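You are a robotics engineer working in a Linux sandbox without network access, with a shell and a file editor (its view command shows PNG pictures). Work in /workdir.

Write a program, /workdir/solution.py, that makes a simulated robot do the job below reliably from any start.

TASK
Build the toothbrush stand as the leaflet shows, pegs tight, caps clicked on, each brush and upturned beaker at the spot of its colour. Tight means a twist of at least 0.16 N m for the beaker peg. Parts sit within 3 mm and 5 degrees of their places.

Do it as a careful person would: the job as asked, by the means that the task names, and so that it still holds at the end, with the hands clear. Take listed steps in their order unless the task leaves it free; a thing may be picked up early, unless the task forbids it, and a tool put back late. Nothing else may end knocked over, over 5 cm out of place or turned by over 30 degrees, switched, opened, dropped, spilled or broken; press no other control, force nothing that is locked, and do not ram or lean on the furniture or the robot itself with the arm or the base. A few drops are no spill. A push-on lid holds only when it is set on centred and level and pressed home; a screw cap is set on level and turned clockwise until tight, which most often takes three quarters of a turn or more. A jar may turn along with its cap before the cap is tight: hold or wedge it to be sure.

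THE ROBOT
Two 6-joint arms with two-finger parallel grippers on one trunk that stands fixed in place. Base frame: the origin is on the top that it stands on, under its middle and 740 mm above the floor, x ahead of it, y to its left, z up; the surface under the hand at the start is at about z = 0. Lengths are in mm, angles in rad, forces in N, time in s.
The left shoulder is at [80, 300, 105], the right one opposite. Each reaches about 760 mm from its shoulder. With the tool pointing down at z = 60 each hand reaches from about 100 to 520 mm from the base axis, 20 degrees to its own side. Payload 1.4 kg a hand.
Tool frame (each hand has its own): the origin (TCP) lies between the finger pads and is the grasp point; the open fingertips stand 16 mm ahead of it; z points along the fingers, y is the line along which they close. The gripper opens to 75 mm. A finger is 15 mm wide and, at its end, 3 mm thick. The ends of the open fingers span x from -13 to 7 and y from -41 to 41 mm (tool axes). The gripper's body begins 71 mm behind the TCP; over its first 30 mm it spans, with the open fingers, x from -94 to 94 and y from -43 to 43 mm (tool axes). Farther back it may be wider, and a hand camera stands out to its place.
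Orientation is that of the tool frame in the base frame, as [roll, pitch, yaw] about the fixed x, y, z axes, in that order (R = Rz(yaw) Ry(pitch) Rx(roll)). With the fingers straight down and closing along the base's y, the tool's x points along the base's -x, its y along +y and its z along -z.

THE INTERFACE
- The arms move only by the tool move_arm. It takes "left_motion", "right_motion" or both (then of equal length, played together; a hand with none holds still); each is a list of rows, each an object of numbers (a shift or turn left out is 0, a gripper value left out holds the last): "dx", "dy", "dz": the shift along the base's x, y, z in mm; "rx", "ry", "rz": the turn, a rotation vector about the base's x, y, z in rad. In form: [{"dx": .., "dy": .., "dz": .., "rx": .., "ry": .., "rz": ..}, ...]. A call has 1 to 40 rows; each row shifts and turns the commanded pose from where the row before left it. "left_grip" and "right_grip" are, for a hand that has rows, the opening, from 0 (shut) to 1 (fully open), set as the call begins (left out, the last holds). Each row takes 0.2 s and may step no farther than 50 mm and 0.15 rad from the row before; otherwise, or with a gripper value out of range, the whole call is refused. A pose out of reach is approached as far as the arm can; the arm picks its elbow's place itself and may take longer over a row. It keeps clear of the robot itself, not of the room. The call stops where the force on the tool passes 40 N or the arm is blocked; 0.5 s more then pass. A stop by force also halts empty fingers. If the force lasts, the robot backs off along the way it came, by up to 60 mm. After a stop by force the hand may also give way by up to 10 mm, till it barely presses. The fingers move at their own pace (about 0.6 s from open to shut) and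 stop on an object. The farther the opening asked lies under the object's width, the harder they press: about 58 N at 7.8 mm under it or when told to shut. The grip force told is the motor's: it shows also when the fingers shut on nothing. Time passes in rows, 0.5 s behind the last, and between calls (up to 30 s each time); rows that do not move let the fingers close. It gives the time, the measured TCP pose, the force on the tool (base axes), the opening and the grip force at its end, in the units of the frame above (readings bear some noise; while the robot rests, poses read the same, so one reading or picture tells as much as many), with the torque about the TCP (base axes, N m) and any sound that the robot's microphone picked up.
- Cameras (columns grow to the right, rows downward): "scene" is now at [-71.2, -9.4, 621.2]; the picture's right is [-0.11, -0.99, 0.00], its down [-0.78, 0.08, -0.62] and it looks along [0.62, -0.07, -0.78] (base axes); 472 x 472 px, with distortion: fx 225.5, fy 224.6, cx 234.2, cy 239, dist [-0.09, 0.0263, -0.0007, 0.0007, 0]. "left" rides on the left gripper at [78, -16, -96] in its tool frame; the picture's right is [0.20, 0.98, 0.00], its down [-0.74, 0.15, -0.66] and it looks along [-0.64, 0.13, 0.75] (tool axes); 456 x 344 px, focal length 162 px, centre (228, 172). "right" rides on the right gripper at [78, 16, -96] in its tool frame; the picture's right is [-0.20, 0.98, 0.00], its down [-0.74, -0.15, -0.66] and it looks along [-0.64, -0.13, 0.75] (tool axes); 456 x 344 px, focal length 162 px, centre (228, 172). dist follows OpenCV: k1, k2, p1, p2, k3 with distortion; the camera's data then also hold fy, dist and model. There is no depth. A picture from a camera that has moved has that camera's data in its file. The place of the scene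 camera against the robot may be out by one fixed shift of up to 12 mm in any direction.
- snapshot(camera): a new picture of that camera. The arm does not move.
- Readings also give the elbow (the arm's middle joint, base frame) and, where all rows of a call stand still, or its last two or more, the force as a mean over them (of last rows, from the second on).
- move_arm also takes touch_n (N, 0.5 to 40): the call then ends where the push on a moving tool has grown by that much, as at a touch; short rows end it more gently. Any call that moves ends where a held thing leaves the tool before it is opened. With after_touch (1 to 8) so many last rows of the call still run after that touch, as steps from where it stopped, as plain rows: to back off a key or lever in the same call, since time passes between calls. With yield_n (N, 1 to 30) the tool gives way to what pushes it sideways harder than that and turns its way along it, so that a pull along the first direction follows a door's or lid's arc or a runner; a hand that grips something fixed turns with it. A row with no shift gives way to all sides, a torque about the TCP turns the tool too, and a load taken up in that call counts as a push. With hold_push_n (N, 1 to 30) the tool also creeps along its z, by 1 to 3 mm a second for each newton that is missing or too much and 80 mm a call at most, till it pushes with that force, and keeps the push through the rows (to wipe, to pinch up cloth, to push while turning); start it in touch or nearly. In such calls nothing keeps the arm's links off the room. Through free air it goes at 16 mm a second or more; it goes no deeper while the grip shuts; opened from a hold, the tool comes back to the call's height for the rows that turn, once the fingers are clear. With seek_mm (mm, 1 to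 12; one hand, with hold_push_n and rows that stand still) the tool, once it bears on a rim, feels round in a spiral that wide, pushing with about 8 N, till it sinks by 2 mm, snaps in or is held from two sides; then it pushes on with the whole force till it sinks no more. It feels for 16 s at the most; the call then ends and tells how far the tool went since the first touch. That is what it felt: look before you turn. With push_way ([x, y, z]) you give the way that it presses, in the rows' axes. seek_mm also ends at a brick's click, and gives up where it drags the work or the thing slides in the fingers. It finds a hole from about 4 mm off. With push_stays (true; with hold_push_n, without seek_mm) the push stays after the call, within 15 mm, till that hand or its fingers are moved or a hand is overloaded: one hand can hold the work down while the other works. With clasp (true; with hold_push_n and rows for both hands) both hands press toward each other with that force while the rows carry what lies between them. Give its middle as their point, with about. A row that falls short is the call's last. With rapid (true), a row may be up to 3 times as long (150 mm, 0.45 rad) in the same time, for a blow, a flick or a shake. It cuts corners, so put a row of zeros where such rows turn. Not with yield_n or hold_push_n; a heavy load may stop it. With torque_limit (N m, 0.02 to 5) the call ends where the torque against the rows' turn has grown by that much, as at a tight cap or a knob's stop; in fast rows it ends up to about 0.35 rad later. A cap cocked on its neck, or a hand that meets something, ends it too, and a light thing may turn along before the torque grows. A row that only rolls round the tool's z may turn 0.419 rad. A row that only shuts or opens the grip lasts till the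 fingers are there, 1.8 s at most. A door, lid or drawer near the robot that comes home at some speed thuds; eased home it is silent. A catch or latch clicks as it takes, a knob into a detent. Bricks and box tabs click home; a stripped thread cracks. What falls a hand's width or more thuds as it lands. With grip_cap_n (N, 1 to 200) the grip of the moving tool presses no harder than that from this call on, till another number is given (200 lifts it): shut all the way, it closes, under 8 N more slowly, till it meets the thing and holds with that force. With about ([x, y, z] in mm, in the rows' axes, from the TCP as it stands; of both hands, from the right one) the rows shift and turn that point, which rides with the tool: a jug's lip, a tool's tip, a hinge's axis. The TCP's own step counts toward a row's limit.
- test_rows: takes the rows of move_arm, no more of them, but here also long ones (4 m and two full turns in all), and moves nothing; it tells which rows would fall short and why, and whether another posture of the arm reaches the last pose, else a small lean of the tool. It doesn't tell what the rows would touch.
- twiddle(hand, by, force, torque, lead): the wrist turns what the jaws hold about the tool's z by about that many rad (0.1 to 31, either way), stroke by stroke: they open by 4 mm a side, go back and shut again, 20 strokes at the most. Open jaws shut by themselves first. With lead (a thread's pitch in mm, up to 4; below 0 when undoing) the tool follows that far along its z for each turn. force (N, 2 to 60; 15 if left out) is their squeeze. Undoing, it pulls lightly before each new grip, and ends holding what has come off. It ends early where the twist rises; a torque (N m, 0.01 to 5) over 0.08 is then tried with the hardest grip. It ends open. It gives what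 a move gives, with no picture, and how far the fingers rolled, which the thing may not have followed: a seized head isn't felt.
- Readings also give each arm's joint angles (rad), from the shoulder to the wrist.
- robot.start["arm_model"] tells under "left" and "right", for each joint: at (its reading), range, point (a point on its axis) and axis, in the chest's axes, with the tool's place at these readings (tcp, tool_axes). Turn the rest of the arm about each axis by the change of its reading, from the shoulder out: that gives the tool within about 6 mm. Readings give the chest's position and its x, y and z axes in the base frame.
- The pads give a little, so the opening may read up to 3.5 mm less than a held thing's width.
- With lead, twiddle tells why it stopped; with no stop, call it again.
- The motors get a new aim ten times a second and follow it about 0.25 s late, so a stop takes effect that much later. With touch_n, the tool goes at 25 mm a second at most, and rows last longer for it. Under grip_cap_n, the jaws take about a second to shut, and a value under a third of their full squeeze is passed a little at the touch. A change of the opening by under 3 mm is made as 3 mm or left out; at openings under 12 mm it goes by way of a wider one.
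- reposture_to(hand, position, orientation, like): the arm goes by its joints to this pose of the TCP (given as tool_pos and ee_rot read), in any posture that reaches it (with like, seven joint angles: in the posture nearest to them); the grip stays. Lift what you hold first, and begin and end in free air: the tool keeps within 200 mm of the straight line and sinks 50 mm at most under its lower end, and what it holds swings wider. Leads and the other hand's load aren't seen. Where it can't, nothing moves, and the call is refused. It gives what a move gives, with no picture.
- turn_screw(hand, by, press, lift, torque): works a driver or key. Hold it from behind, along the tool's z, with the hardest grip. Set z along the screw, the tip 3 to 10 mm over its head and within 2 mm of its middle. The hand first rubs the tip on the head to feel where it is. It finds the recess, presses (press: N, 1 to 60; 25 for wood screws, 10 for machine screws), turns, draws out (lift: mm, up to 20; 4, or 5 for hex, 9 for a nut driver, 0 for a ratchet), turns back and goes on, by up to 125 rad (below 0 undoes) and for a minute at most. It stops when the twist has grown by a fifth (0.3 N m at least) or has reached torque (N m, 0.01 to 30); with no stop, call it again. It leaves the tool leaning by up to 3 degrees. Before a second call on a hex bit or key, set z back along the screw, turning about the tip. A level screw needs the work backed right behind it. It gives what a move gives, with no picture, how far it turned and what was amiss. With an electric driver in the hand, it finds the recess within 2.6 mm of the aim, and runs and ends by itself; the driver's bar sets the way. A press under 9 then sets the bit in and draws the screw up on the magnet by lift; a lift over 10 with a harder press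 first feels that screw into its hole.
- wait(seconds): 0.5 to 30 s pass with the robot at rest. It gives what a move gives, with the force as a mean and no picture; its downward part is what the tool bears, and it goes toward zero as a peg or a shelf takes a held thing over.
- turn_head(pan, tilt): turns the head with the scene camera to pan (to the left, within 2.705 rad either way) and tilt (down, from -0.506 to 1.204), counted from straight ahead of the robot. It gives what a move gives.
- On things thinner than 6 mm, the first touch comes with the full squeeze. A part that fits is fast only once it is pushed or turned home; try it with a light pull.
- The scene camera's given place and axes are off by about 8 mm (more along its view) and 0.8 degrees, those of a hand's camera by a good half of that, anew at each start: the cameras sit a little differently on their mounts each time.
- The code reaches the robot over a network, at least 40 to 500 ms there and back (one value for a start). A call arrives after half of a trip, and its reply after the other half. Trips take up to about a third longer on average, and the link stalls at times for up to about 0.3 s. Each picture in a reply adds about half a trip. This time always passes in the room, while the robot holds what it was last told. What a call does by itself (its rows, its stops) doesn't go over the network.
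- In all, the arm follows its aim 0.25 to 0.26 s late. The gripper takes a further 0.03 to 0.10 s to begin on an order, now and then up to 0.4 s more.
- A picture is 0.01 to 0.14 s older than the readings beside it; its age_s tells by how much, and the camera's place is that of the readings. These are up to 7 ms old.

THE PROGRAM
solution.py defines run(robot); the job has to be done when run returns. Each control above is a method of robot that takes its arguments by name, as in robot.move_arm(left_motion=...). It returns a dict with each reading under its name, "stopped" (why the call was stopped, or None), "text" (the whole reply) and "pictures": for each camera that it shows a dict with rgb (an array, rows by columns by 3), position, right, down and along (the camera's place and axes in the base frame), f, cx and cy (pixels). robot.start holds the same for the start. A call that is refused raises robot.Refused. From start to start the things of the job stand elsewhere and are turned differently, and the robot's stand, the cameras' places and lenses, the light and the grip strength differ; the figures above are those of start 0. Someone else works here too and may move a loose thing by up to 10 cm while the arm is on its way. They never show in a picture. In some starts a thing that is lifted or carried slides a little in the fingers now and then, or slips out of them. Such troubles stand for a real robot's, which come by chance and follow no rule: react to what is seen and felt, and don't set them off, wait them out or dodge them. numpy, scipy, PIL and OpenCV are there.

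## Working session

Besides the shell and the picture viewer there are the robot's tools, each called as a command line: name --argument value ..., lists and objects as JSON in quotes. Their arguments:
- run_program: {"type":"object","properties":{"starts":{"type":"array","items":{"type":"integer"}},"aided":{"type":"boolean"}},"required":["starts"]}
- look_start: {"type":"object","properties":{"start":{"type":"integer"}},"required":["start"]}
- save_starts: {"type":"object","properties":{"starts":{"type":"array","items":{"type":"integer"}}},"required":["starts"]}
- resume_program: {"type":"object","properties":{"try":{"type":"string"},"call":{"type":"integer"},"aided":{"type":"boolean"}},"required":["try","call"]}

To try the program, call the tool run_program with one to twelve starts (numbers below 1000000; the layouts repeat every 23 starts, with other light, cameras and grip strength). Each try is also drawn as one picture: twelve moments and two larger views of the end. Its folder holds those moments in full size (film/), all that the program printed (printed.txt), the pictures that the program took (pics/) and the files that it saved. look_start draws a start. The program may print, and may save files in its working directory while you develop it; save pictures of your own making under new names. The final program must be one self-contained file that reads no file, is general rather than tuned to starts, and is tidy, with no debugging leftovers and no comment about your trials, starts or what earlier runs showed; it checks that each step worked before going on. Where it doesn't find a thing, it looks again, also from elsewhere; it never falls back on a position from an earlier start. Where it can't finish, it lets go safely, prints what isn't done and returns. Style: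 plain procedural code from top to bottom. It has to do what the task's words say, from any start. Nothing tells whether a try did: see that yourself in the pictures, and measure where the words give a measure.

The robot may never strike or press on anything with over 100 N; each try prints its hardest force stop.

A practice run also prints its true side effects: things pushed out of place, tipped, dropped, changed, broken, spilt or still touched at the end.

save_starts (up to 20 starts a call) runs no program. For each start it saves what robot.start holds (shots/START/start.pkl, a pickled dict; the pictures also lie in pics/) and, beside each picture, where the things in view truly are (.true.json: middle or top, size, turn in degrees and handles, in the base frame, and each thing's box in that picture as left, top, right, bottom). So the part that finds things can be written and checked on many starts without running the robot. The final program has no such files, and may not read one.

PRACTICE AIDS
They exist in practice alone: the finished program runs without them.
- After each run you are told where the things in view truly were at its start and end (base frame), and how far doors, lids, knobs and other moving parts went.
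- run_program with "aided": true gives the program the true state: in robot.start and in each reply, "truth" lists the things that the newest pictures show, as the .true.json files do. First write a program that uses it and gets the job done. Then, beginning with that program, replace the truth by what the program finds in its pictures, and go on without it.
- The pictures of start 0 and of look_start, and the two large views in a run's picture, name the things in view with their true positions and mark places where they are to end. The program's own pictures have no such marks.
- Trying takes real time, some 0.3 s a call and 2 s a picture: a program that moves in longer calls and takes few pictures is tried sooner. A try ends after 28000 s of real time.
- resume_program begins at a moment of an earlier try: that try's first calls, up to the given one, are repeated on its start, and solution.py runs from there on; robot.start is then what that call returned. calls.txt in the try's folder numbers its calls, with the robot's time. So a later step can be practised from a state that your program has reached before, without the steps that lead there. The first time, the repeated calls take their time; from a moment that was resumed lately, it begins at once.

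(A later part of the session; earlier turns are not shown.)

```bash
cd /workdir; cp -r src v/src_bak12; for r in 037_start147 037_start153 037_start170; do echo "== $r"; grep -v "look\|glide" runs/$r/log.txt | awk '/move brush/{f=1} f' | grep -E "^move|seen|placed|Setback|watch" | cut -c1-130 | awk '/seen/{last=$0; next} {if(last!=""){print last; last=""}; print}' | head -40; done
```

```text
== 037_start147
move brush red right tilt 68 cost 13.8 [252. 238.  18.] t=1067
          seen [ 0.5 -0.3  0. ] [-0.1  0.   1.6 -5.2  3.7 -1.5] [2. 1. 2.] t=1131
placed brush red [ 0.7 -0.2 -0.1] 0.014 yaw 0.07 q 0.92 t=1136
move brush dark right tilt 52 cost 14.0 [175. 161.  18.] t=1136
          seen [-0.2 -0.9  0. ] [ 0.8 -0.1  0.5 -7.1 -8.5 -9.4] [5. 3. 8.] t=1183
placed brush dark [ 0.8 -2.9 -0.1] 0.005 yaw 0.07 q 0.86 t=1188
move brush yellow right tilt 7 cost 31.7 [  55. -115.    5.] t=1188
    watch 19 options, worth 1.36 [201. 109. 270.]
move brush pink right tilt 68 cost 10.1 [201. 187.  18.] t=1243
          seen [-0.1 -0.4  0. ] [ 0.4 -0.4  1.2 -7.  -0.4 -7.6] [ 2. -0.  3.] t=1290
placed brush pink [-0.  -0.5 -0.1] 0.014 yaw 0.02 q 0.75 t=1295
move brush yellow left tilt -15 cost 16.8 [ 84. -86.   5.] t=1295
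move brush yellow right tilt 68 cost 11.0 [227. 213.  18.] t=1352
          seen [ 0.6 -0.3  0. ] [ -0.1   0.1   0.7  -1.2 -14.  -24.7] [4. 0. 7.] t=1415
placed brush yellow [ 0.6 -0.  -0.1] 0.020 yaw 0.02 q 0.91 t=1419
placed beaker green [ 0.3 -0.4  0.7] 0.022 yaw 1.04 q 1.00 t=1424
placed beaker orange [-0.4 -0.2  0.6] 0.022 yaw 0.27 q 1.00 t=1424
placed brush red [-0.2  2.2 -1.1] 0.002 yaw -0.03 q 0.98 t=1424
placed brush yellow [ 0.8 -0.1 -0.1] 0.027 yaw -0.02 q 0.92 t=1424
placed brush pink [-0.9  1.6 -0.5] 0.006 yaw -0.13 q 0.89 t=1424
placed brush dark [-1.6  1.6 -1.2] 0.003 yaw -0.04 q 1.00 t=1424
== 037_start153
move brush dark right tilt 38 cost 28.3 [181. 163.  18.] t=1062
move brush red right tilt 68 cost 11.8 [257. 239.  18.] t=1128
          seen [ 1.4  0.2 -0. ] [ -1.1   0.5  -0.    8.7  -4.7 -13.1] [1. 0. 3.] t=1207
placed brush red [ 1.2 -0.1 -0.1] 0.010 yaw 0.09 q 0.91 t=1212
move brush dark right tilt 45 cost 10.8 [181. 163.  18.] t=1212
          seen [ 0.5  0.5 -0. ] [-0.8 -0.5 -1.4  2.6  4.6 -7.7] [2. 0. 5.] t=1306
placed brush dark [-1.3  2.7  0.1] 0.002 yaw -0.08 q 0.78 t=1313
move brush pink right tilt 68 cost 10.9 [206. 188.  18.] t=1313
          seen [ 1.2  0.3 -0. ] [-1.1  0.1 -1.5 -0.1 -1.2 -1.4] [ 1. -1.  3.] t=1376
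placed brush pink [ 1.4 -0.4 -0.1] 0.016 yaw 0.03 q 0.72 t=1381
move brush yellow left tilt 60 cost 18.4 [ 88. -85.   5.] t=1381
move brush yellow right tilt 68 cost 11.4 [232. 214.  18.] t=1428
          seen [ 1.6 -0.8 -0. ] [ -0.4   1.3  -0.7  10.5 -19.  -17. ] [ 3. -1.  5.] t=1505
placed brush yellow [-1.  -1.  -0.1] 0.032 yaw 0.07 q 0.89 t=1510
placed beaker green [ 1.5 -0.2  0.8] 0.008 yaw 2.86 q 1.00 t=1515
placed beaker orange [-1.8  0.2  0.9] 0.003 yaw -2.08 q 0.90 t=1515
placed beaker orange [-1.3 -0.2  0.9] 0.002 yaw -2.09 q 0.97 t=1518
placed brush red [ 0.2  2.9 -1.4] 0.003 yaw -0.02 q 0.97 t=1518
placed brush yellow [-1.9  0.1 -0.2] 0.029 yaw 0.10 q 1.00 t=1518
placed brush pink [ 0.2  2.9 -0.5] 0.002 yaw -0.07 q 0.90 t=1518
placed brush dark [-0.8  2.6 -0.2] 0.005 yaw -0.09 q 0.95 t=1518
== 037_start170
move brush red right tilt 68 cost 13.0 [249. 243.  18.] t=1122
          seen [-0.  -0.1  0. ] [ 0.1 -0.5  0.8 -3.2 -5.6 -6.8] [1. 2. 3.] t=1185
placed brush red [ 0.2 -1.  -0.1] 0.012 yaw 0.05 q 0.89 t=1190
move brush dark right tilt 52 cost 14.7 [173. 167.  18.] t=1190
          seen [-0.   0.8  0. ] [-0.5 -1.1  1.2 -1.2 -6.9 -9.3] [1. 0. 4.] t=1240
placed brush dark [ 0.8 -0.8 -0.1] 0.003 yaw 0.04 q 0.84 t=1246
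move brush yellow right tilt 7 cost 32.0 [  54. -110.    5.] t=1246
    watch 13 options, worth 1.34 [201. 145. 267.]
move brush pink right tilt 60 cost 10.9 [199. 192.  18.] t=1301
          seen [-0.6  0.3  0. ] [ 0.2 -1.2  1.  -8.  -5.5 -4.7] [3. 0. 6.] t=1352
placed brush pink [-0.1 -1.  -0. ] 0.015 yaw -0.05 q 0.86 t=1357
move brush yellow left tilt -15 cost 17.4 [ 82. -82.   5.] t=1357
move brush yellow right tilt 60 cost 11.5 [224. 218.  18.] t=1404
          seen [0.2 0.1 0. ] [ -0.2  -0.5   1.3  -0.9  -8.4 -11. ] [ 1. -1.  2.] t=1454
placed brush yellow [ 0.4 -0.8 -0. ] 0.018 yaw -0.05 q 0.92 t=1458
placed beaker green [ 0.2 -0.6  0.6] 0.010 yaw -1.58 q 0.78 t=1464
placed beaker orange [-0.7 -0.5  0.7] 0.002 yaw -2.58 q 0.90 t=1464
placed brush red [-1.4  1.7 -1.1] 0.005 yaw -0.02 q 0.89 t=1464
placed brush yellow [-1.  -0.8 -0.1] 0.015 yaw -0.07 q 0.91 t=1464
placed brush pink [-1.4  1.6 -0.3] 0.006 yaw -0.24 q 0.93 t=1464
placed brush pink [-1.1  1.  -0.3] 0.004 yaw -0.22 q 0.93 t=1468
Setback: the brush does not sit right
move brush pink right tilt 68 cost 14.2 [198. 192.  18.] t=1468
          seen [-0.6 -0.6 -0. ] [  1.   -0.5  -0.1  -2.4 -17.   -7.6] [4. 2. 5.] t=1486
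placed brush pink [-0.8 -3.1 -0.1] 0.028 yaw -0.05 q 0.80 t=1491
placed beaker green [0.6 0.2 0.6] 0.007 yaw -1.57 q 0.96 t=1495
placed beaker orange [-1.  -0.2  0.7] 0.003 yaw -2.59 q 0.89 t=1495
placed brush red [-1.   1.8 -1.1] 0.011 yaw -0.02 q 0.93 t=1495
placed brush yellow [-0.8  1.1 -0.6] 0.009 yaw -0.13 q 0.81 t=1495
placed brush pink [-2.  -3.  -0.1] 0.030 yaw -0.05 q 0.75 t=1495
placed brush dark [ 0.   0.4 -0.5] 0.010 yaw -0.12 q 0.88 t=1495
```

```bash
cd /workdir; ls runs/037_start147 | grep -v pkl; ls runs/037_start147/film; df -h /workdir | tail -1; du -sh runs; ls dev
```

```text
calls.txt
film
film.png
glides.txt
log.txt
pics
printed.txt
solution.py
00_0s.png
01_64s.png
02_130s.png
03_249s.png
04_397s.png
05_484s.png
06_595s.png
07_769s.png
08_972s.png
09_1137s.png
10_1296s.png
11_1433s.png
/dev/vda        252G   11G   71G  14% /
8.0G	runs
an1.py
an10.py
an11.py
an12.py
an13.py
an14.py
an15.py
an16.py
an17.py
an18.py
an19.py
an2.py
an20.py
an3.py
an3g.py
an4.py
an5.py
an6.py
an7.py
an8.py
an9.py
build.py
cp.py
dims.json
dims.py
dims2.py
dims3.py
e1.py
e2.py
ed.py
fake.py
fakebot.py
fitkin.py
foot_views.pkl
h.py
lib0.py
mont.py
pecks.py
plot.py
st.py
t1.py
t10.py
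t11.py
t12.py
t13.py
t14.py
t15.py
t16.py
t17.py
t18.py
t19.py
t2.py
t20.py
t21.py
t22.py
t23.py
t24.py
t25.py
t26.py
t3.py
t30.py
t31.py
t32.py
t33.py
t34.py
t35.py
t36.py
t37.py
t38.py
t39.py
t4.py
t40.py
t41.py
t42.py
t43.py
t44.py
t45.py
t46.py
t47.py
t48.py
t49.py
t5.py
t50.py
t51.py
t52.py
t53.py
t54.py
t55.py
t6.py
t7.py
t8.py
t8d.py
t9.py
t_colors.py
tail.py
vis0.py
x1.py
x10.py
x11.py
x12.py
x2.py
x3.py
x4.py
x5.py
x6.py
x7.py
x8.py
x9.py
```

```bash
cd /workdir/dev; cat > /tmp/e.py <<'EOF'
from ed import sub
sub('b_parts','pivot=(0, 0.5, 10)','pivot=(0, 1.2, 10)')
sub('e_vision','''    That is how far off a thing is, above all if seen end on, how it leans toward the camera, and how it is turned.
''','''    That is how far off a thing is, above all if seen end on, how it leans toward the camera, and how it is turned,
    above all if its mark faces sideways or away.
''')
sub('e_vision','1.2 + 4 * across[Y] ** 4)','1.2 + 4 * across[Y] ** 4 + 12 * (ray[Y] < 0))')
sub('k_steps','''def approach(move):
''','''def gap_for(move, tool):
    """The opening for taking a thing. One on the table gets more room where there is any, as a touch may set it rolling."""
    def room(gap):
        return clearance(move.arm, stations[~np.isnan(stations[:, 0])], gap, ignoring=move.thing).min()

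    stations = joints_for(move.arm, tool @ shift(z=-np.linspace(0, move.back, 5)), lean=0.4)
    for gap in np.minimum(move.opening + np.array([16, 8]), FULL_GAP) if move.thing.joint is JOINTS["table"] else []:
        if room(gap) > min(0.7 * room(move.opening), 10):
            return gap
    return move.opening


def approach(move):
''')
sub('k_steps','''    take_command(arm)
    go(arm, reach(arm, planned @ shift(z=-move.back), 0.4), move.opening)
''','''    take_command(arm)
    start = reach(arm, planned @ shift(z=-move.back), 0.4)
    move.gap = gap_for(move, planned)
    print("    opening", move.opening, move.gap)  # dev
    go(arm, start, move.gap)
''')
sub('k_steps','''        set_gap(arm, move.opening)
        back_off(arm, move.back)
        raise Setback("the fingers did not close on the %s" % thing.name)''','''        set_gap(arm, move.gap)
        back_off(arm, move.back)
        raise Setback("the fingers did not close on the %s" % thing.name)''')
EOF
PYTHONPATH=. python /tmp/e.py; cd ..; python dev/build.py setbacks=15; cd dev; cat fakebot.py | head -60
```

```text
"""offline stand-in: python fakebot.py start [seed] [trouble]; runs /workdir/solution.py"""
from fake import *
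import os,runpy
from scipy.spatial.transform import Rotation as Rot
inv=np.linalg.inv
COL=dict(table=(0,0,0),cream=(.42,.03,.4),white=(.31,.01,.5),paper=(.34,.0,.35),dark=(.2,0,-1.2),wood=(.82,.08,-.05),green=(.18,.38,-.3),orange=(1.4,.08,-.1),yellow=(1.5,.5,0),pink=(.5,-.33,.1),red=(1.3,-.45,-.5),wall=(.17,-.01,.1))
def rgb(p):
    a,g,l=np.array(COL[p])+[-.42,0,4.65];m=l-g/3
    return np.exp([m+a/2,m+g,m-a/2])-4
class Refused(Exception): pass
class Fake:
    Refused=Refused
    def __init__(s,start,seed,trouble):
        s.m,s.v0=truth_world(start);m=s.m;s.W=W=m.world;s.R=R=np.random.default_rng(seed);s.t=0;s.trouble=trouble
        s.st=pickle.load(open(f'/workdir/shots/{start}/start.pkl','rb'));W.scene.pose=m.twist(R.normal(size=6)*[6,6,6,.01,.01,.01]);W.spots=np.eye(6)
        W.things=[t for t in W.things if t.pose is not None]
        s.places=[(n,m.named('foot')[0].pose@p) for st in m.places() for n,_,p in st]+[('brush',m.named('rack')[0].pose@m.shift(x,0,4)) for x in(-60,-20,20,60)]
        for a in W.arms:
            a.joints=m.solve(a.shoulder,a.command);a.errors[:6]=R.normal(size=6)*[.008,.012,.02,.04,.015,.04];a.errors[12:]=0
            a.base.pose=m.shift(*(a.command-m.tool_now(a))[:3,3]*[1,.3,0.2])@a.base.pose;a.mount.pose=a.mount.pose@m.twist(R.normal(size=6)*[3,3,3,.006,.006,.006])
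        s.start=dict(s.reply(),pictures={c:s.render(c) for c in('scene','left','right')})
    def reply(s,stopped=None,text=''):
        r=dict(time_s=s.t,stopped=stopped,text=text)
        for a in s.W.arms:
            T=s.m.chain(a.shoulder,a.joints)[6];h=a.side
            r.update({h+'_tool_pos':T[:3,3].tolist(),h+'_ee_rot':Rot.from_matrix(T[:3,:3]).as_euler('xyz').tolist(),h+'_finger_gap':a.gap,h+'_force':[0,0,0],h+'_joint angles':[0]*7,h+'_grasp_force':0,h+'_wrist_torque':[0,0,0.7*(a.held is not None and a.held.name=='peg')]})
        return r
    def render(s,c):
        m=s.m;a=next((a for a in s.W.arms if a.side==c),None);p=dict(s.st['pictures'][c])
        if a:
            G=m.chain(a.shoulder,a.joints)[6]@a.given_mount;p.update(position=G[:3,3],right=G[:3,0],down=G[:3,1],along=G[:3,2])
        v=m.Bag(arm=a,given=m.given_pose(p),focal=np.array([p['f'],p.get('fy',p['f'])]),middle=np.array([p['cx'],p['cy']])-.5,lens=np.array(p.get('dist',[0.]*5)),joints={b.side:b.joints for b in s.W.arms},
            hands={b.side:m.Bag(name='hand',paint='dark',solids=m.hand_solids(b.gap),gap=b.gap,holder=b,pose=np.eye(4),slot=None) for b in s.W.arms})
        H,Wd=np.shape(p['rgb'])[:2];Hc=210 if a else H;S=m.stage(v);eye=m.eye_of(v)[0];S.things=[e for e in S.things if e[0].name!='wall']
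        def shade(px):
            rays=m.rays_of(v,px);d,o=m.first_hits(S.things,rays)
            w=rays@eye[:3,:3].T;dt=eye[2,3]/np.maximum(-w[:,2],1e-4);L=m.carry(inv(m.named('foot')[0].pose),eye[:3,3]+w*dt[:,None])
            out=np.where(((abs(L[:,0])<760)&(L[:,1]<510)&(L[:,1]>-400))[:,None],rgb('table'),rgb('wall'))
            for n,(t,P) in enumerate(S.things):
                k=np.flatnonzero(o==n)
                if not len(k): continue
                X=m.carry(inv(P),rays[k]*d[k,None]);B=[b for b in t.solids if b.role!='mark']
                D=np.concatenate([np.where(((X@b.normals.T-b.offsets).max(1)<.01)[:,None],X@b.normals.T-b.offsets,-99) for b in B],1)
                N=np.concatenate([b.normals for b in B])[D.argmax(1)]@(eye@P)[:3,:3].T;col=np.tile(rgb(t.paint),(len(k),1))
                for b in t.solids:
                    if b.role=='mark':
                        ins=(X@b.normals.T-b.offsets).max(1)<(.8 if t.name=='brush' else .01);sp=np.linalg.norm(m.SPOTS-b.centre,axis=1)
                        col[ins]=rgb(m.SPOT_PAINTS[sp.argmin()]) if t.name=='foot' and sp.min()<2 else rgb('white') if t.name=='brush' else rgb('dark')
                out[k]=col*(.85+.15*N[:,2:]+.05*N[:,:1])
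            u=m.unit(rays);al=u@S.centres.T;hit=(((S.centres**2).sum(1)-al**2<(S.radii*.85)**2)&(al>0)&(al<(np.minimum(d,dt)*np.linalg.norm(rays,axis=1))[:,None])).any(1)
            out[hit]=rgb('dark');return out
        g=np.stack(np.meshgrid(np.arange(0,Wd,2),np.arange(0,Hc,2)),-1).astype(float)
        im=shade(g.reshape(-1,2)+.5).reshape(len(g),-1,3).repeat(2,0).repeat(2,1)
        e=(cv2.dilate(im,np.ones((5,5)))-cv2.erode(im,np.ones((5,5)))).max(2)>4;px=np.argwhere(e)[:,::-1].astype(float)
        im[e]=(sum((shade(px+o)/255)**2.2 for o in((-.37,-.12),(.12,-.37),(.37,.12),(-.12,.37)))/4)**(1/2.2)*255
        full=np.tile(rgb('dark'),(H,Wd,1));full[:Hc]=im
        p['rgb']=np.clip(cv2.GaussianBlur((full/255)**2.2,(0,0),.5)**(1/2.2)*255+s.R.normal(size=full.shape),0,255).astype(np.uint8);return p
    def snapshot(s,camera):
        s.t+=.5;p=s.render(camera);cv2.imwrite('last_%s.png'%camera,p['rgb'][...,::-1]);return dict(pictures={camera:p},text='')
    def arm(s,h): return next(a for a in s.W.arms if a.side==h)
```

```bash
cd /workdir/dev; cat > /tmp/e.py <<'EOF'
from ed import sub
sub('k_steps','''def gap_for(move, tool):''','''def gap_for(move, path):''')
sub('k_steps','''        return clearance(move.arm, stations[~np.isnan(stations[:, 0])], gap, ignoring=move.thing).min()

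    stations = joints_for(move.arm, tool @ shift(z=-np.linspace(0, move.back, 5)), lean=0.4)
''','''        return clearance(move.arm, path, gap, ignoring=move.thing).min()

''')
sub('k_steps','''    start = reach(arm, planned @ shift(z=-move.back), 0.4)
    move.gap = gap_for(move, planned)
''','''    path = reach(arm, planned @ shift(z=-np.linspace(move.back, 0, 5)), 0.4)
    move.gap = gap_for(move, path)
''')
sub('k_steps','go(arm, start, move.gap)','go(arm, path[0], move.gap)')
EOF
PYTHONPATH=. python /tmp/e.py; cd ..; python dev/build.py setbacks=15; cd dev; sed -n 60,200p fakebot.py | tail -22; ls ../shots | tr '\n' ' '
```

```text
                    return s.reply('the held thing left the tool')
            c=m.clearance(a,Q,a.gap,ignoring=None)
            if c.min()<-4 and len(rows)>1: print('   [fake] CLEARANCE',c.min().round(1))
            if len(rows)>8 and s.R.random()<.03*s.trouble:
                L=[t for t in s.W.things if t.kind.holds and not t.holder and t.pose[2,3]<16 and m.distances(m.middle_of(t)[None],m.named('foot')[0])[0]>10 and t.name not in m.FIXTURES]
                if L: t=L[s.R.integers(len(L))];s.put(t,m.middle_of(t)[:2]+s.R.normal(size=2)*50,m.shift(*-t.pose[:2,3])@t.pose);print('   [fake] MOVED',t.name,m.middle_of(t).round())
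        return s.reply(text='a click')
    def put(s,t,p,rest):
        m=s.m
        for k in range(500):
            t.pose=m.shift(*(p+s.R.normal(size=2)*k))@m.turn(2,s.R.uniform(-3,3))@m.shift(*-m.carry(rest,t.points).mean(0)[:2])@rest
            if min(m.distances(m.carry(t.pose,t.points),o).min() for o in m.obstacles() if o is not t)>12: break
    def reposture_to(s,hand,position,orientation,like):
        a=s.arm(hand);a.command=s.m.pose_of(Rot.from_euler('xyz',orientation).as_matrix(),np.array(position));s.step(a);return s.reply()
    def twiddle(s,hand,**kw):
        a=s.arm(hand);s.grip(a,a.gap+8);s.t+=15;return s.reply(text='the twist reached the torque')
    def wait(s,seconds): s.t+=seconds;return s.reply()
    def turn_head(s,pan,tilt): return s.reply()
if __name__=='__main__':
    A=list(map(int,sys.argv[1:]))+[0,0];os.chdir('/workdir');F=Fake(*A[:3]);code=open('solution.py').read();d='/tmp/fake%d'%A[0];os.makedirs(d,exist_ok=True);os.chdir(d)
    for f in glob.glob('*.pkl'): os.remove(f)
    import types;M=types.ModuleType('sol');open('sol.py','w').write(code);exec(compile(code,d+'/sol.py','exec'),M.__dict__);M.run(F)
0 1 10 11 110 111 112 113 114 115 116 117 118 119 12 120 121 13 14 15 16 17 18 19 2 20 21 22 23 24 25 26 27 28 29 3 30 31 32 33 34 35 36 37 38 39 4 42 5 53 6 65 7 76 8 9 
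```

resume_program --try "none" --call 0

```text
refused: try: one of 036_start130, 036_start127, 036_start131, 036_start126, 036_start125, 036_start124, 036_start132, 036_start123, 037_start160, 037_start147, 037_start170, 037_start153
```

```bash
cd /workdir; python - <<'EOF'
import sys; sys.path.insert(0,'dev')
from ed import sub
sub('/workdir/dev/tail.py','''        thing.solids, thing.points = thing.kind.solids, thing.kind.points
''','''        thing.solids, thing.points = thing.kind.solids, thing.kind.points
        thing.joint = next(j for j in JOINTS.values() if list(j.rims) == list(thing.joint.rims) and j.tilts == thing.joint.tilts)
''')
EOF
python dev/build.py resume=runs/037_start160/cp_0218.pkl limit=2 setbacks=3; ls runs/037_start170/cp_* | tail -8; ls runs/037_start153/cp_* | tail -8
```

```text
runs/037_start170/cp_0536.pkl
runs/037_start170/cp_0566.pkl
runs/037_start170/cp_0591.pkl
runs/037_start170/cp_0625.pkl
runs/037_start170/cp_0649.pkl
runs/037_start170/cp_0677.pkl
runs/037_start170/cp_0682.pkl
runs/037_start170/cp_0698.pkl
runs/037_start153/cp_0440.pkl
runs/037_start153/cp_0476.pkl
runs/037_start153/cp_0501.pkl
runs/037_start153/cp_0541.pkl
runs/037_start153/cp_0596.pkl
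runs/037_start153/cp_0636.pkl
runs/037_start153/cp_0660.pkl
runs/037_start153/cp_0702.pkl
```

resume_program --try "037_start160" --call 218

```text
start 160: the program ran to its end; ended at 466 s after 38 calls; force stops 0; side effects: none; picture: runs/038_start160/film.png
truly, at the start (base frame, mm): drip dish middle [382.0, 185.0, 10.0], turned -148.0 degrees; brush bridge middle [263.0, -54.0, 6.0], turned 58.0 degrees; bamboo post middle [510.0, 329.0, 65.0], turned -135.0 degrees; bamboo post middle [470.0, 289.0, 65.0], turned -135.0 degrees; green beaker middle [-128.0, 24.0, 43.0], turned -15.0 degrees; orange beaker middle [-60.0, 91.0, 43.0], turned 76.0 degrees; red toothbrush middle [78.0, -85.0, 97.0], turned -135.0 degrees; yellow toothbrush middle [21.0, -141.0, 97.0], turned -135.0 degrees; pink toothbrush middle [106.0, -57.0, 97.0], turned -135.0 degrees; black toothbrush middle [49.0, -113.0, 97.0], turned -135.0 degrees; post cap middle [271.0, 427.0, 9.0], turned 0.0 degrees; beaker peg middle [524.0, 417.0, 16.0], turned -7.0 degrees; post cap middle [440.0, 350.0, 9.0], turned -29.0 degrees; beaker peg middle [696.0, 341.0, 16.0], turned 111.0 degrees; shower gel bottle middle [151.0, -490.0, 88.0], turned -130.0 degrees; leaflet middle [545.0, -11.0, 133.0], turned -132.0 degrees
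truly, at the end (base frame, mm): drip dish middle [211.0, 199.0, 24.0], turned -135.0 degrees; brush bridge middle [211.0, 199.0, 106.0], turned -135.0 degrees; bamboo post middle [150.0, 139.0, 65.0], turned -135.0 degrees; green beaker middle [-128.0, 24.0, 43.0], turned -15.0 degrees; orange beaker middle [-60.0, 91.0, 43.0], turned 76.0 degrees; red toothbrush middle [78.0, -85.0, 97.0], turned -135.0 degrees; yellow toothbrush middle [21.0, -141.0, 97.0], turned -135.0 degrees; pink toothbrush middle [106.0, -57.0, 97.0], turned -135.0 degrees; black toothbrush middle [49.0, -113.0, 97.0], turned -135.0 degrees; post cap middle [150.0, 139.0, 121.0], turned -93.0 degrees; beaker peg middle [524.0, 417.0, 16.0], turned -7.0 degrees; post cap middle [271.0, 260.0, 121.0], turned -18.0 degrees; beaker peg middle [336.0, 554.0, 48.0], turned -162.0 degrees; shower gel bottle middle [151.0, -490.0, 88.0], turned -130.0 degrees; stand foot middle [211.0, 199.0, 16.0], turned -135.0 degrees
move peg white left tilt -105 cost 21.6 [342. 408.  14.] t=0
move peg white left tilt 60 cost 14.5 [330. 550.   0.] t=432
ABORT
END t=466 cpu=27
```

```bash
cd /workdir; cut -c1-170 runs/038_start160/log.txt | head -60; grep -n "def gap_for" -A 14 src/k_steps.py
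```

```text
== checkpoint 218 t=0 cpu=1
#219  look scene foot9/0 leaf10/1 rack9/0 brid8/0 brus6/0 brus!5/0 brus9/0 brus!4/0 beak8/0 beak9/1 peg6/0 cap10/0
move peg white left tilt -105 cost 21.6 [342. 408.  14.] t=0
    opening 26.0 26.0
#222    shifted peg [-0.12 -4.79  0.04  0.01  0.   -0.  ]
  look left hold9/2 peg8/1
#224  look left hold9/0 peg7/1
    reach [-0.6  3.6  3.2]
    reach [0.7 2.7 1.4]
    gap 10.7 52.8
#230  look left hold8/2 peg9/1
    held [ 1.284 -0.391  0.959 -0.     0.     0.006] 10.7
#232  look left foot7/1 post9/0 peg9/2
    held [ 1.231 -0.282  1.653 -0.001 -0.003  0.006] 10.7
    down [ -3.8  -2.1   1.7  23.1 -15.8 -10.1] [5. 1. 8.] t=428
#238  look left foot9/1 post10/0 dish10/0 peg8/1
== checkpoint 238 t=432 cpu=23
#239  look scene foot9/0 leaf10/1 rack9/0 brid9/0 hold8/0 brus6/0 brus6/0 brus8/0 brus!4/0 beak9/0 beak9/1 peg!6/0 peg!5/0 cap9/0 cap10/0
move peg white left tilt 60 cost 14.5 [330. 550.   0.] t=432
    opening 49.5 65.5
#242  look left foot7/1 post10/0 peg9/1
#244  look left foot7/1 peg9/0
    reach [ 0.5 -0.7 -0.3]
    gap 34.1 53.1
#248  look left foot8/1 post8/0 peg9/1
    held [ 0.843 -0.142 -0.371  0.004  0.001 -0.008] 34.1
#250  look left peg6/0
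    held [ 0.777 -0.153 -0.435  0.004  0.001 -0.008] 34.1
    down [ 1.6  1.7 -0.1  7.3 -1.4  1.5] [-0.  0.  4.] t=462
#256  look left peg7/0
== checkpoint 256 t=466 cpu=27
ABORT
END t=466 cpu=27
28:def gap_for(move, path):
29-    """The opening for taking a thing. One on the table gets more room where there is any, as a touch may set it rolling."""
30-    def room(gap):
31-        return clearance(move.arm, path, gap, ignoring=move.thing).min()
32-
33-    for gap in np.minimum(move.opening + np.array([16, 8]), FULL_GAP) if move.thing.joint is JOINTS["table"] else []:
34-        if room(gap) > min(0.7 * room(move.opening), 10):
35-            return gap
36-    return move.opening
37-
38-
39-def approach(move):
40-    """Brings the open fingers round a thing, looking at it twice on the way."""
41-    thing, arm = move.thing, move.arm
42-    planned = thing.pose @ move.grasp
```

```bash
cd /workdir/dev; cat cp.py; cat > /tmp/q.py <<'EOF'
import sys; sys.path.insert(0,'/workdir/dev')
import types,os,pickle,numpy as np
os.chdir('/tmp'); M=types.ModuleType('sol'); sys.modules['sol']=M
from cp import *
EOF
sed -n 1,30p st.py
```

```text
from h import *
def getcp(f):
    S=load();import __main__
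    st,rng=pickle.load(open(f,'rb'))
    S.world.__dict__.update(st);S.RANDOM.bit_generator.state=rng
    for t in S.world.things:
        t.kind=S.KINDS[t.name];t.solids,t.points=t.kind.solids,t.kind.points
    return S
def listing(S):
    for t in S.world.things:
        print(t.name,t.paint,None if t.pose is None else (S.middle_of(t).round(),t.pose[:3,2].round(2),round(float(np.degrees(np.arctan2(t.pose[1,0],t.pose[0,0]))))),'placed' if t.place is not None else '')
if __name__=='__main__':
    listing(getcp(sys.argv[1]))
"""st.py run n1 n2 ...: replays saved studies and draws the overlay after each"""
from h import *
S=load()
def restore(f):
    import __main__
    st,(cam,pic),first=pickle.load(open(f,'rb'))
    S.world.__dict__.update(st);S.world.covariance=S.world.covariance.astype(float)
    if np.ndim(pic['rgb'])<3: pic['rgb']=cv2.imdecode(pic['rgb'],1)
    for t in S.world.things:
        t.kind=S.KINDS[t.name];t.solids,t.points=t.kind.solids,t.kind.points
    for t in S.world.fixed:
        for x in t.solids: x.faint=False
    cov=S.world.covariance.copy();err=[a.errors.copy() for a in S.world.arms]
    v=S.view_of(cam,pic);S.world.covariance=cov
    for a,e in zip(S.world.arms,err): a.errors=e
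    return v,first
if __name__=='__main__':
    A=dict(a.split('=') for a in sys.argv[2:] if '=' in a);ims=[]
    sc=int(A.get('sc',2));x0,y0,x1,y1=map(int,A.get('crop','60,0,400,240').split(','))
    for n in [a for a in sys.argv[2:] if '=' not in a]:
        v,first=restore('/workdir/runs/%s/st_%04d.pkl'%(sys.argv[1],int(n)))
        if 'pre' not in A: S.study(v,first)
        im=overlay(S,v,sc) if 'raw' not in A else cv2.resize(v.rgb.astype(np.uint8),None,fx=sc,fy=sc,interpolation=cv2.INTER_CUBIC)
        im=im[y0*sc:y1*sc,x0*sc:x1*sc].copy();cv2.putText(im,n,(4,14),0,.5,(255,255,255));ims.append(im)
    c=int(A.get('cols',2));ims+=[ims[0]*0]*(-len(ims)%c)
    cv2.imwrite('/workdir/v/st.png',np.vstack([np.hstack(ims[i:i+c]) for i in range(0,len(ims),c)])[...,::-1])
```

```bash
cd /workdir/dev; cat > /tmp/q.py <<'EOF'
from cp import *
S=getcp('/workdir/runs/037_start160/cp_0218.pkl')
for t in S.world.things: t.joint=next(j for j in S.JOINTS.values() if list(j.rims)==list(t.joint.rims) and j.tilts==t.joint.tilts)
np.set_printoptions(precision=2,suppress=True,linewidth=160)
m=S.choose(S.open_tasks());P=m.thing.pose@m.grasp
print(m.thing.name,m.tilt,m.cost,m.back);print(P)
path=S.reach(m.arm,P@S.shift(z=-np.linspace(m.back,0,5)),0.4);print(path)
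for g in (12,26,30,34,42): print(g,S.clearance(m.arm,path,g,ignoring=m.thing))
EOF
PYTHONPATH=. OMP_NUM_THREADS=1 python /tmp/q.py
```

```text
Traceback (most recent call last):
  File "/tmp/q.py", line 1, in <module>
    from cp import *
  File "/workdir/dev/cp.py", line 1, in <module>
    from h import *
  File "/workdir/dev/h.py", line 1, in <module>
    import sys,glob,pickle,json,time,numpy as np,cv2
ModuleNotFoundError: No module named 'cv2'
```

```bash
cd /workdir/dev; python - <<'EOF'
from ed import sub
sub('k_steps','if room(gap) > min(0.7 * room(move.opening), 10):','if room(gap) > np.clip(room(move.opening) - 2.5, 0, 10):')
EOF
cd ..; python dev/build.py resume=runs/037_start160/cp_0218.pkl limit=1 setbacks=3
```

```text
(no output)
```

resume_program --try "037_start160" --call 218

```text
start 160: the program ran to its end; ended at 437 s after 22 calls; force stops 0; side effects: none; picture: runs/039_start160/film.png
truly, at the start (base frame, mm): drip dish middle [382.0, 185.0, 10.0], turned -148.0 degrees; brush bridge middle [263.0, -54.0, 6.0], turned 58.0 degrees; bamboo post middle [510.0, 329.0, 65.0], turned -135.0 degrees; bamboo post middle [470.0, 289.0, 65.0], turned -135.0 degrees; green beaker middle [-128.0, 24.0, 43.0], turned -15.0 degrees; orange beaker middle [-60.0, 91.0, 43.0], turned 76.0 degrees; red toothbrush middle [78.0, -85.0, 97.0], turned -135.0 degrees; yellow toothbrush middle [21.0, -141.0, 97.0], turned -135.0 degrees; pink toothbrush middle [106.0, -57.0, 97.0], turned -135.0 degrees; black toothbrush middle [49.0, -113.0, 97.0], turned -135.0 degrees; post cap middle [271.0, 427.0, 9.0], turned 0.0 degrees; beaker peg middle [524.0, 417.0, 16.0], turned -7.0 degrees; post cap middle [440.0, 350.0, 9.0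], turned -29.0 degrees; beaker peg middle [696.0, 341.0, 16.0], turned 111.0 degrees; shower gel bottle middle [151.0, -490.0, 88.0], turned -130.0 degrees; leaflet middle [545.0, -11.0, 133.0], turned -132.0 degrees
truly, at the end (base frame, mm): drip dish middle [211.0, 199.0, 24.0], turned -135.0 degrees; brush bridge middle [211.0, 199.0, 106.0], turned -135.0 degrees; bamboo post middle [272.0, 260.0, 65.0], turned 135.0 degrees; bamboo post middle [150.0, 139.0, 65.0], turned -135.0 degrees; green beaker middle [-128.0, 24.0, 43.0], turned -15.0 degrees; orange beaker middle [-60.0, 91.0, 43.0], turned 76.0 degrees; red toothbrush middle [78.0, -85.0, 97.0], turned -135.0 degrees; yellow toothbrush middle [21.0, -141.0, 97.0], turned -135.0 degrees; pink toothbrush middle [106.0, -57.0, 97.0], turned -135.0 degrees; black toothbrush middle [49.0, -113.0, 97.0], turned -135.0 degrees; post cap middle [150.0, 139.0, 121.0], turned -93.0 degrees; beaker peg middle [524.0, 417.0, 16.0], turned -7.0 degrees; post cap middle [271.0, 260.0, 121.0], turned -18.0 degrees; beaker peg middle [303.0, 434.0, 16.0], turned -111.0 degrees; stand foot middle [211.0, 199.0, 16.0], turned -135.0 degrees; shower gel bottle middle [151.0, -490.0, 88.0], turned -130.0 degrees
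move peg white left tilt -105 cost 21.6 [342. 408.  14.] t=0
ABORT
END t=437 cpu=25
```

```bash
cd /workdir; cut -c1-150 runs/039_start160/log.txt | head -20; python dev/build.py resume=runs/037_start170/cp_0677.pkl setbacks=15 report
```

```text
== checkpoint 218 t=0 cpu=1
#219  look scene foot9/0 leaf10/1 rack9/0 brid8/0 brus6/0 brus6/0 brus9/0 brus!4/0 beak9/0 beak8/1 peg7/0 cap10/0
move peg white left tilt -105 cost 21.6 [342. 408.  14.] t=0
    opening 26.0 34.0
#222    shifted peg [-0.17 -4.49  0.03  0.01 -0.   -0.  ]
  look left hold10/2 peg9/1
#224  look left hold8/1 peg7/1
    reach [-1.6  1.3  2.9]
    reach [2.2 3.1 0.3]
    reach [1.8 0.5 0.9]
    gap 11.0 53.8
#232  look left hold8/2 peg9/2
    held [ 2.691 -0.348 -0.069  0.003 -0.001 -0.008] 11.0
#234  look left foot7/1 post10/0 peg9/1
    held [ 2.779 -0.244  0.227  0.003 -0.002 -0.009] 11.0
    down [ -1.3  -0.8   3.   14.1 -13.1   0.1] [ 2. -0.  5.] t=433
#240  look left foot9/0 post10/0 peg9/2
== checkpoint 240 t=437 cpu=25
ABORT
END t=437 cpu=25
```

resume_program --try "037_start170" --call 677

```text
start 170: the program ran to its end; ended at 1506 s after 27 calls; force stops 0; side effects: none; picture: runs/040_start170/film.png
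truly, at the start (base frame, mm): drip dish middle [367.0, 149.0, 10.0], turned -22.0 degrees; brush bridge middle [247.0, 7.0, 6.0], turned -171.0 degrees; bamboo post middle [510.0, 329.0, 65.0], turned -135.0 degrees; bamboo post middle [470.0, 289.0, 65.0], turned -135.0 degrees; green beaker middle [-112.0, 25.0, 43.0], turned 156.0 degrees; orange beaker middle [-67.0, 242.0, 43.0], turned -65.0 degrees; red toothbrush middle [78.0, -85.0, 97.0], turned -135.0 degrees; yellow toothbrush middle [21.0, -141.0, 97.0], turned -135.0 degrees; pink toothbrush middle [106.0, -57.0, 97.0], turned -135.0 degrees; black toothbrush middle [49.0, -113.0, 97.0], turned -135.0 degrees; post cap middle [287.0, 467.0, 9.0], turned -41.0 degrees; beaker peg middle [323.0, 548.0, 16.0], turned -85.0 degrees; post cap middle [350.0, 455.0, 9.0], turned 167.0 degrees; beaker peg middle [565.0, 480.0, 16.0], turned 176.0 degrees; leaflet middle [475.0, -62.0, 133.0], turned -138.0 degrees; stand foot middle [211.0, 199.0, 16.0], turned -135.0 degrees
truly, at the end (base frame, mm): drip dish middle [211.0, 201.0, 24.0], turned 45.0 degrees; brush bridge middle [211.0, 200.0, 106.0], turned -135.0 degrees; bamboo post middle [150.0, 139.0, 65.0], turned 135.0 degrees; bamboo post middle [271.0, 261.0, 65.0], turned -45.0 degrees; green beaker middle [314.0, 302.0, 76.0], turned 155.0 degrees; orange beaker middle [107.0, 97.0, 76.0], turned -166.0 degrees; red toothbrush middle [246.0, 243.0, 110.0], turned -136.0 degrees; yellow toothbrush middle [220.0, 217.0, 110.0], turned -135.0 degrees; pink toothbrush middle [194.0, 191.0, 110.0], turned -125.0 degrees; black toothbrush middle [170.0, 165.0, 110.0], turned -135.0 degrees; beaker peg middle [313.0, 302.0, 68.0], turned -151.0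 degrees; post cap middle [150.0, 139.0, 121.0], turned 108.0 degrees; beaker peg middle [108.0, 97.0, 68.0], turned 110.0 degrees; shower gel bottle middle [151.0, -490.0, 88.0], turned -130.0 degrees; stand foot middle [211.0, 200.0, 16.0], turned -135.0 degrees; leaflet middle [475.0, -62.0, 133.0], turned -138.0 degrees
placed beaker green [ 0.3 -0.3  0.6] 0.006 yaw -1.57 q 0.83 t=1463
placed beaker orange [-0.8 -0.5  0.7] 0.001 yaw -2.60 q 0.89 t=1463
placed brush red [-1.4  1.5 -1.1] 0.004 yaw -0.01 q 0.90 t=1463
placed brush yellow [-1.1 -0.6 -0.1] 0.017 yaw -0.06 q 0.91 t=1463
placed brush pink [-1.6  2.  -0.3] 0.010 yaw -0.21 q 0.93 t=1463
placed brush pink [-1.6  2.  -0.3] 0.009 yaw -0.21 q 0.96 t=1466
Setback: the brush does not sit right
move brush pink right tilt 68 cost 14.3 [198. 192.  18.] t=1466
placed brush pink [ 0.9 -0.4 -0.1] 0.017 yaw -0.01 q 0.78 t=1494
placed beaker green [ 0.4 -0.2  0.7] 0.007 yaw -1.58 q 0.98 t=1499
placed beaker orange [-1.  -0.2  0.7] 0.002 yaw -2.57 q 1.00 t=1499
placed brush red [-0.6  1.1 -1.2] 0.022 yaw -0.00 q 0.97 t=1499
placed brush yellow [ 2.  -2.8 -0.2] 0.044 yaw -0.08 q 0.82 t=1499
placed brush pink [ 1.3 -1.6 -0.1] 0.010 yaw -0.03 q 0.82 t=1499
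placed brush dark [-0.1  0.5 -0.6] 0.009 yaw -0.12 q 0.92 t=1499
END t=1506 cpu=16
```

```bash
cd /workdir; cut -c1-200 runs/040_start170/log.txt | head -12; ls runs/040_start170/st_*; cat > dev/q2.py <<'EOF'
from st import *
np.set_printoptions(precision=2,suppress=True,linewidth=180)
run=sys.argv[1]
for f in sorted(glob.glob('/workdir/runs/%s/st_*.pkl'%run)):
    n=int(f[-8:-4])
    if n<int(sys.argv[2]) or n>int(sys.argv[3]): continue
    v,first=restore(f);foot=S.named('foot')[0]
    for t in S.world.things: t.joint=next(j for j in S.JOINTS.values() if list(j.rims)==list(t.joint.rims) and j.tilts==t.joint.tilts)
    B=[t for t in S.named('brush') if t.pose is not None and not t.holder and t.support is foot]
    y=lambda t:S.untwist(np.linalg.inv(S.pose_of(foot.pose[:3,:3],t.pose[:3,3]))@t.pose)[5]
    sd=lambda t:np.sqrt(S.world.covariance[t.slot,t.slot][5,5])
    b=[(y(t),sd(t)) for t in B]
    for t in B: t.sighting=None
    import io,contextlib
    with contextlib.redirect_stdout(io.StringIO()): S.study(v,first)
    for t,(y0,s0) in zip(B,b):
        P=S.expected(t,v)[0];ray=t.solids[0].centre+P[:3,3]@P[:3,:3]
        print(n,v.arm.side,t.paint,'yaw %.3f(%.3f) -> %.3f(%.3f)'%(y0,s0,y(t),sd(t)),'ray',ray.round(),'az %.0f'%np.degrees(np.arctan2(ray[0],ray[1])),t.sighting and 'q%.2f n%d s%.1f'%(t.sighting.quality,t.sighting.count,t.sighting.surprise))
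EOF
cd dev; OMP_NUM_THREADS=1 python q2.py 040_start170 0 690
```

```text
== checkpoint 677 t=0 cpu=3
#678  look scene foot9/0 leaf10/0 rack9/0 brid!5/1 brus8/0 beak8/0 beak10/0 cap10/0
#680    shifted bridge [-6.03 -4.02  0.33 -0.02 -0.    0.02]
  look right foot7/1 brid9/2 hold8/1 post9/0 post10/0 brus8/0 brus9/0 brus9/0 brus8/0 dish9/1 beak8/0 beak8/1 cap!5/0
placed beaker green [ 0.3 -0.3  0.6] 0.006 yaw -1.57 q 0.83 t=1463
placed beaker orange [-0.8 -0.5  0.7] 0.001 yaw -2.60 q 0.89 t=1463
placed brush red [-1.4  1.5 -1.1] 0.004 yaw -0.01 q 0.90 t=1463
placed brush yellow [-1.1 -0.6 -0.1] 0.017 yaw -0.06 q 0.91 t=1463
placed brush pink [-1.6  2.  -0.3] 0.010 yaw -0.21 q 0.93 t=1463
#682  look right foot8/0 brid9/0 post8/0 post9/0 brus7/0 brus7/0 brus9/0 brus8/0 dish9/0 beak9/0 beak9/1
placed brush pink [-1.6  2.  -0.3] 0.009 yaw -0.21 q 0.96 t=1466
Setback: the brush does not sit right
runs/040_start170/st_0680.pkl
runs/040_start170/st_0682.pkl
runs/040_start170/st_0686.pkl
runs/040_start170/st_0688.pkl
runs/040_start170/st_0692.pkl
runs/040_start170/st_0694.pkl
runs/040_start170/st_0696.pkl
runs/040_start170/st_0700.pkl
runs/040_start170/st_0703.pkl
680 right red yaw -0.006(0.053) -> -0.010(0.053) ray [-182. -171. -154.] az -133 q0.89 n54 s1.1
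680 right yellow yaw -0.049(0.125) -> -0.077(0.123) ray [-135. -180. -149.] az -143 q0.75 n28 s1.2
680 right pink yaw -0.218(0.075) -> -0.221(0.074) ray [ -73. -191. -151.] az -159 q0.93 n52 s0.5
680 right dark yaw -0.117(0.056) -> -0.117(0.055) ray [ -56. -176. -152.] az -162 q0.83 n38 s0.6
682 right red yaw -0.009(0.053) -> -0.009(0.053) ray [-223. -207. -228.] az -133 q0.73 n37 s0.3
682 right yellow yaw -0.065(0.124) -> -0.071(0.118) ray [-174. -217. -225.] az -141 q0.78 n38 s0.7
682 right pink yaw -0.210(0.078) -> -0.208(0.077) ray [-108. -234. -225.] az -155 q1.00 n45 s0.5
682 right dark yaw -0.118(0.055) -> -0.115(0.055) ray [ -94. -216. -226.] az -157 q0.89 n44 s0.4
686 right red yaw -0.009(0.053) -> -0.011(0.052) ray [-119. -153.  -49.] az -142 q0.87 n76 s1.3
686 right yellow yaw -0.079(0.119) -> -0.050(0.118) ray [ -74. -150.  -41.] az -154 q0.93 n73 s0.5
686 right pink yaw -0.208(0.078) -> -0.215(0.076) ray [ -16. -159.  -48.] az -174 q0.71 n82 s1.3
686 right dark yaw -0.110(0.046) -> -0.113(0.046) ray [   4. -151.  -49.] az 179 q0.94 n42 s1.4
688 right red yaw -0.011(0.052) -> -0.012(0.052) ray [-114. -129.  -37.] az -139 q0.84 n79 s1.7
688 right yellow yaw -0.049(0.118) -> -0.070(0.114) ray [ -67. -129.  -32.] az -152 q0.84 n72 s1.6
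688 right pink yaw -0.201(0.077) -> -0.201(0.077) ray [ -17. -135.  -36.] az -173 q0.46 n45 s1.0
688 right dark yaw -0.112(0.046) -> -0.106(0.046) ray [   6. -127.  -37.] az 177 q0.93 n40 s1.1
```

```bash
cd /workdir/dev; OMP_NUM_THREADS=1 python q2.py 037_start170 540 680 | grep -E "pink|dark" | grep -v None
```

```text
566 right dark yaw -0.000(0.140) -> 0.003(0.134) ray [ -20. -165.  -96.] az -173 q0.84 n60 s0.9
570 right dark yaw 0.010(0.077) -> 0.008(0.074) ray [-350. -229. -211.] az -123 q0.95 n36 s1.8
572 right dark yaw -0.023(0.066) -> -0.007(0.065) ray [-334. -204. -157.] az -121 q0.82 n26 s1.4
576 right dark yaw -0.087(0.055) -> -0.087(0.055) ray [-321. -235. -202.] az -126 q1.00 n34 s0.7
578 right dark yaw -0.099(0.053) -> -0.098(0.052) ray [-277. -229. -203.] az -130 q0.95 n38 s0.5
582 right dark yaw -0.104(0.048) -> -0.104(0.048) ray [-276. -230. -198.] az -130 q0.90 n37 s0.6
590 right dark yaw -0.103(0.045) -> -0.101(0.044) ray [-280. -253. -222.] az -132 q0.96 n42 s0.6
595 right dark yaw -0.098(0.043) -> -0.096(0.043) ray [-233. -288.  -54.] az -141 q0.94 n54 s0.5
597 right dark yaw -0.094(0.041) -> -0.092(0.041) ray [-230. -262.  -41.] az -139 q0.89 n54 s0.7
601 right dark yaw -0.091(0.040) -> -0.092(0.040) ray [-228. -253.  -94.] az -138 q1.00 n61 s0.9
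608 right dark yaw -0.103(0.038) -> -0.113(0.038) ray [   1. -121.  -60.] az 179 q0.87 n51 s2.0
611 right dark yaw -0.118(0.036) -> -0.127(0.035) ray [   2. -121.  -52.] az 179 q0.83 n49 s1.7
613 right dark yaw -0.127(0.035) -> -0.131(0.035) ray [   4. -119.  -46.] az 178 q0.91 n49 s1.0
615 right dark yaw -0.127(0.035) -> -0.126(0.034) ray [   3. -119.  -46.] az 179 q0.86 n47 s0.9
617 right dark yaw -0.128(0.035) -> -0.125(0.034) ray [   3. -119.  -46.] az 178 q0.91 n52 s1.3
619 right dark yaw -0.123(0.034) -> -0.120(0.034) ray [   2. -119.  -46.] az 179 q0.86 n50 s1.2
621 right dark yaw -0.125(0.034) -> -0.125(0.034) ray [   2. -120.  -46.] az 179 q0.84 n48 s1.0
625 right pink yaw -0.000(0.140) -> -0.020(0.133) ray [ -55. -152.  -63.] az -160 q0.85 n92 s0.9
625 right dark yaw -0.126(0.034) -> -0.125(0.033) ray [  -4. -153.  -64.] az -179 q0.87 n46 s0.9
654 right pink yaw -0.053(0.113) -> -0.086(0.107) ray [-304. -294.  -50.] az -134 q0.70 n43 s1.9
654 right dark yaw -0.124(0.029) -> -0.122(0.029) ray [-258. -299.  -52.] az -139 q0.97 n55 s0.6
656 right pink yaw -0.116(0.094) -> -0.111(0.092) ray [-294. -275.  -38.] az -133 q0.82 n46 s0.8
656 right dark yaw -0.122(0.029) -> -0.121(0.028) ray [-256. -272.  -39.] az -137 q0.97 n55 s0.6
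660 right pink yaw -0.136(0.084) -> -0.156(0.083) ray [-279. -281.  -92.] az -135 q0.87 n42 s0.9
660 right dark yaw -0.119(0.028) -> -0.118(0.028) ray [-254. -264.  -93.] az -136 q1.00 n58 s1.0
662 right pink yaw -0.159(0.075) -> -0.160(0.075) ray [   9. -121. -160.] az 176 q0.60 n36 s1.9
664 right pink yaw -0.160(0.075) -> -0.151(0.073) ray [  11. -118. -142.] az 175 q0.78 n49 s0.7
667 right pink yaw -0.231(0.062) -> -0.210(0.060) ray [  19. -122.  -60.] az 171 q0.66 n65 s1.1
667 right dark yaw -0.122(0.027) -> -0.116(0.027) ray [  44. -117.  -60.] az 160 q0.77 n53 s1.2
671 right pink yaw -0.210(0.060) -> -0.207(0.059) ray [  19. -122.  -53.] az 171 q0.65 n72 s0.8
671 right dark yaw -0.114(0.026) -> -0.112(0.026) ray [  43. -117.  -54.] az 160 q0.82 n59 s1.8
673 right pink yaw -0.223(0.059) -> -0.227(0.058) ray [  21. -121.  -46.] az 170 q0.64 n67 s0.9
673 right dark yaw -0.115(0.026) -> -0.115(0.026) ray [  43. -117.  -47.] az 160 q0.73 n54 s1.0
677 right pink yaw -0.218(0.057) -> -0.227(0.056) ray [  22. -153.  -64.] az 172 q0.77 n68 s1.4
677 right dark yaw -0.118(0.025) -> -0.117(0.025) ray [  41. -148.  -65.] az 164 q0.92 n65 s2.1
680 right pink yaw -0.218(0.075) -> -0.218(0.075) ray [ -74. -190. -152.] az -159 q0.91 n60 s0.5
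680 right dark yaw -0.118(0.056) -> -0.117(0.055) ray [ -57. -176. -152.] az -162 q0.79 n38 s0.3
```

```bash
cd /workdir/dev; python - <<'EOF'
from ed import sub
sub('e_vision','''    That is how far off a thing is, above all if seen end on, how it leans toward the camera, and how it is turned,
    above all if its mark faces sideways or away.
''','''    That is how far off a thing is, above all if seen end on, how it leans toward the camera, and how it is turned.
''')
sub('e_vision','1.2 + 4 * across[Y] ** 4 + 12 * (ray[Y] < 0))','1.2 + 4 * across[Y] ** 4)')
sub('e_vision','''    """Fits a thing's edges to the picture, from a pose before the camera and the root of its covariance."""
''','''    """Fits a thing's edges to the picture, from a pose before the camera and the root of its covariance.

    From behind, with its label hidden, a brush does not show how it is turned.
    """
''')
sub('e_vision','''    weight = np.linalg.cholesky(inv(inv(information) + model_error)).T
''','''    if thing.name == "brush" and fitted[:3, 3] @ fitted[:3, Y] < 0:
        model_error[5, 5] += PI ** 2
    weight = np.linalg.cholesky(inv(inv(information) + model_error)).T
''')
EOF
OMP_NUM_THREADS=1 python q2.py 037_start170 620 680 | grep -E "pink" | grep -v None; cd ..;  python dev/build.py resume=runs/037_start170/cp_0591.pkl setbacks=15 report
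```

```text
625 right pink yaw -0.000(0.140) -> -0.002(0.140) ray [ -58. -150.  -63.] az -159 q0.86 n93 s1.0
654 right pink yaw -0.053(0.113) -> -0.077(0.111) ray [-307. -292.  -49.] az -134 q0.70 n43 s1.7
656 right pink yaw -0.116(0.094) -> -0.113(0.094) ray [-293. -276.  -38.] az -133 q0.85 n47 s0.8
660 right pink yaw -0.136(0.084) -> -0.137(0.084) ray [-284. -276.  -92.] az -134 q0.87 n46 s0.5
662 right pink yaw -0.159(0.075) -> -0.159(0.075) ray [   9. -121. -160.] az 176 q0.56 n41 s2.2
664 right pink yaw -0.160(0.075) -> -0.159(0.074) ray [  11. -118. -142.] az 174 q0.73 n57 s2.2
667 right pink yaw -0.231(0.062) -> -0.219(0.061) ray [  21. -122.  -60.] az 170 q0.66 n64 s1.6
671 right pink yaw -0.210(0.060) -> -0.210(0.060) ray [  19. -122.  -53.] az 171 q0.61 n69 s1.2
673 right pink yaw -0.223(0.059) -> -0.224(0.058) ray [  20. -121.  -46.] az 170 q0.65 n69 s1.0
677 right pink yaw -0.218(0.057) -> -0.219(0.057) ray [  21. -153.  -64.] az 172 q0.80 n69 s0.8
680 right pink yaw -0.218(0.075) -> -0.218(0.075) ray [ -74. -190. -152.] az -159 q0.89 n51 s0.6
```

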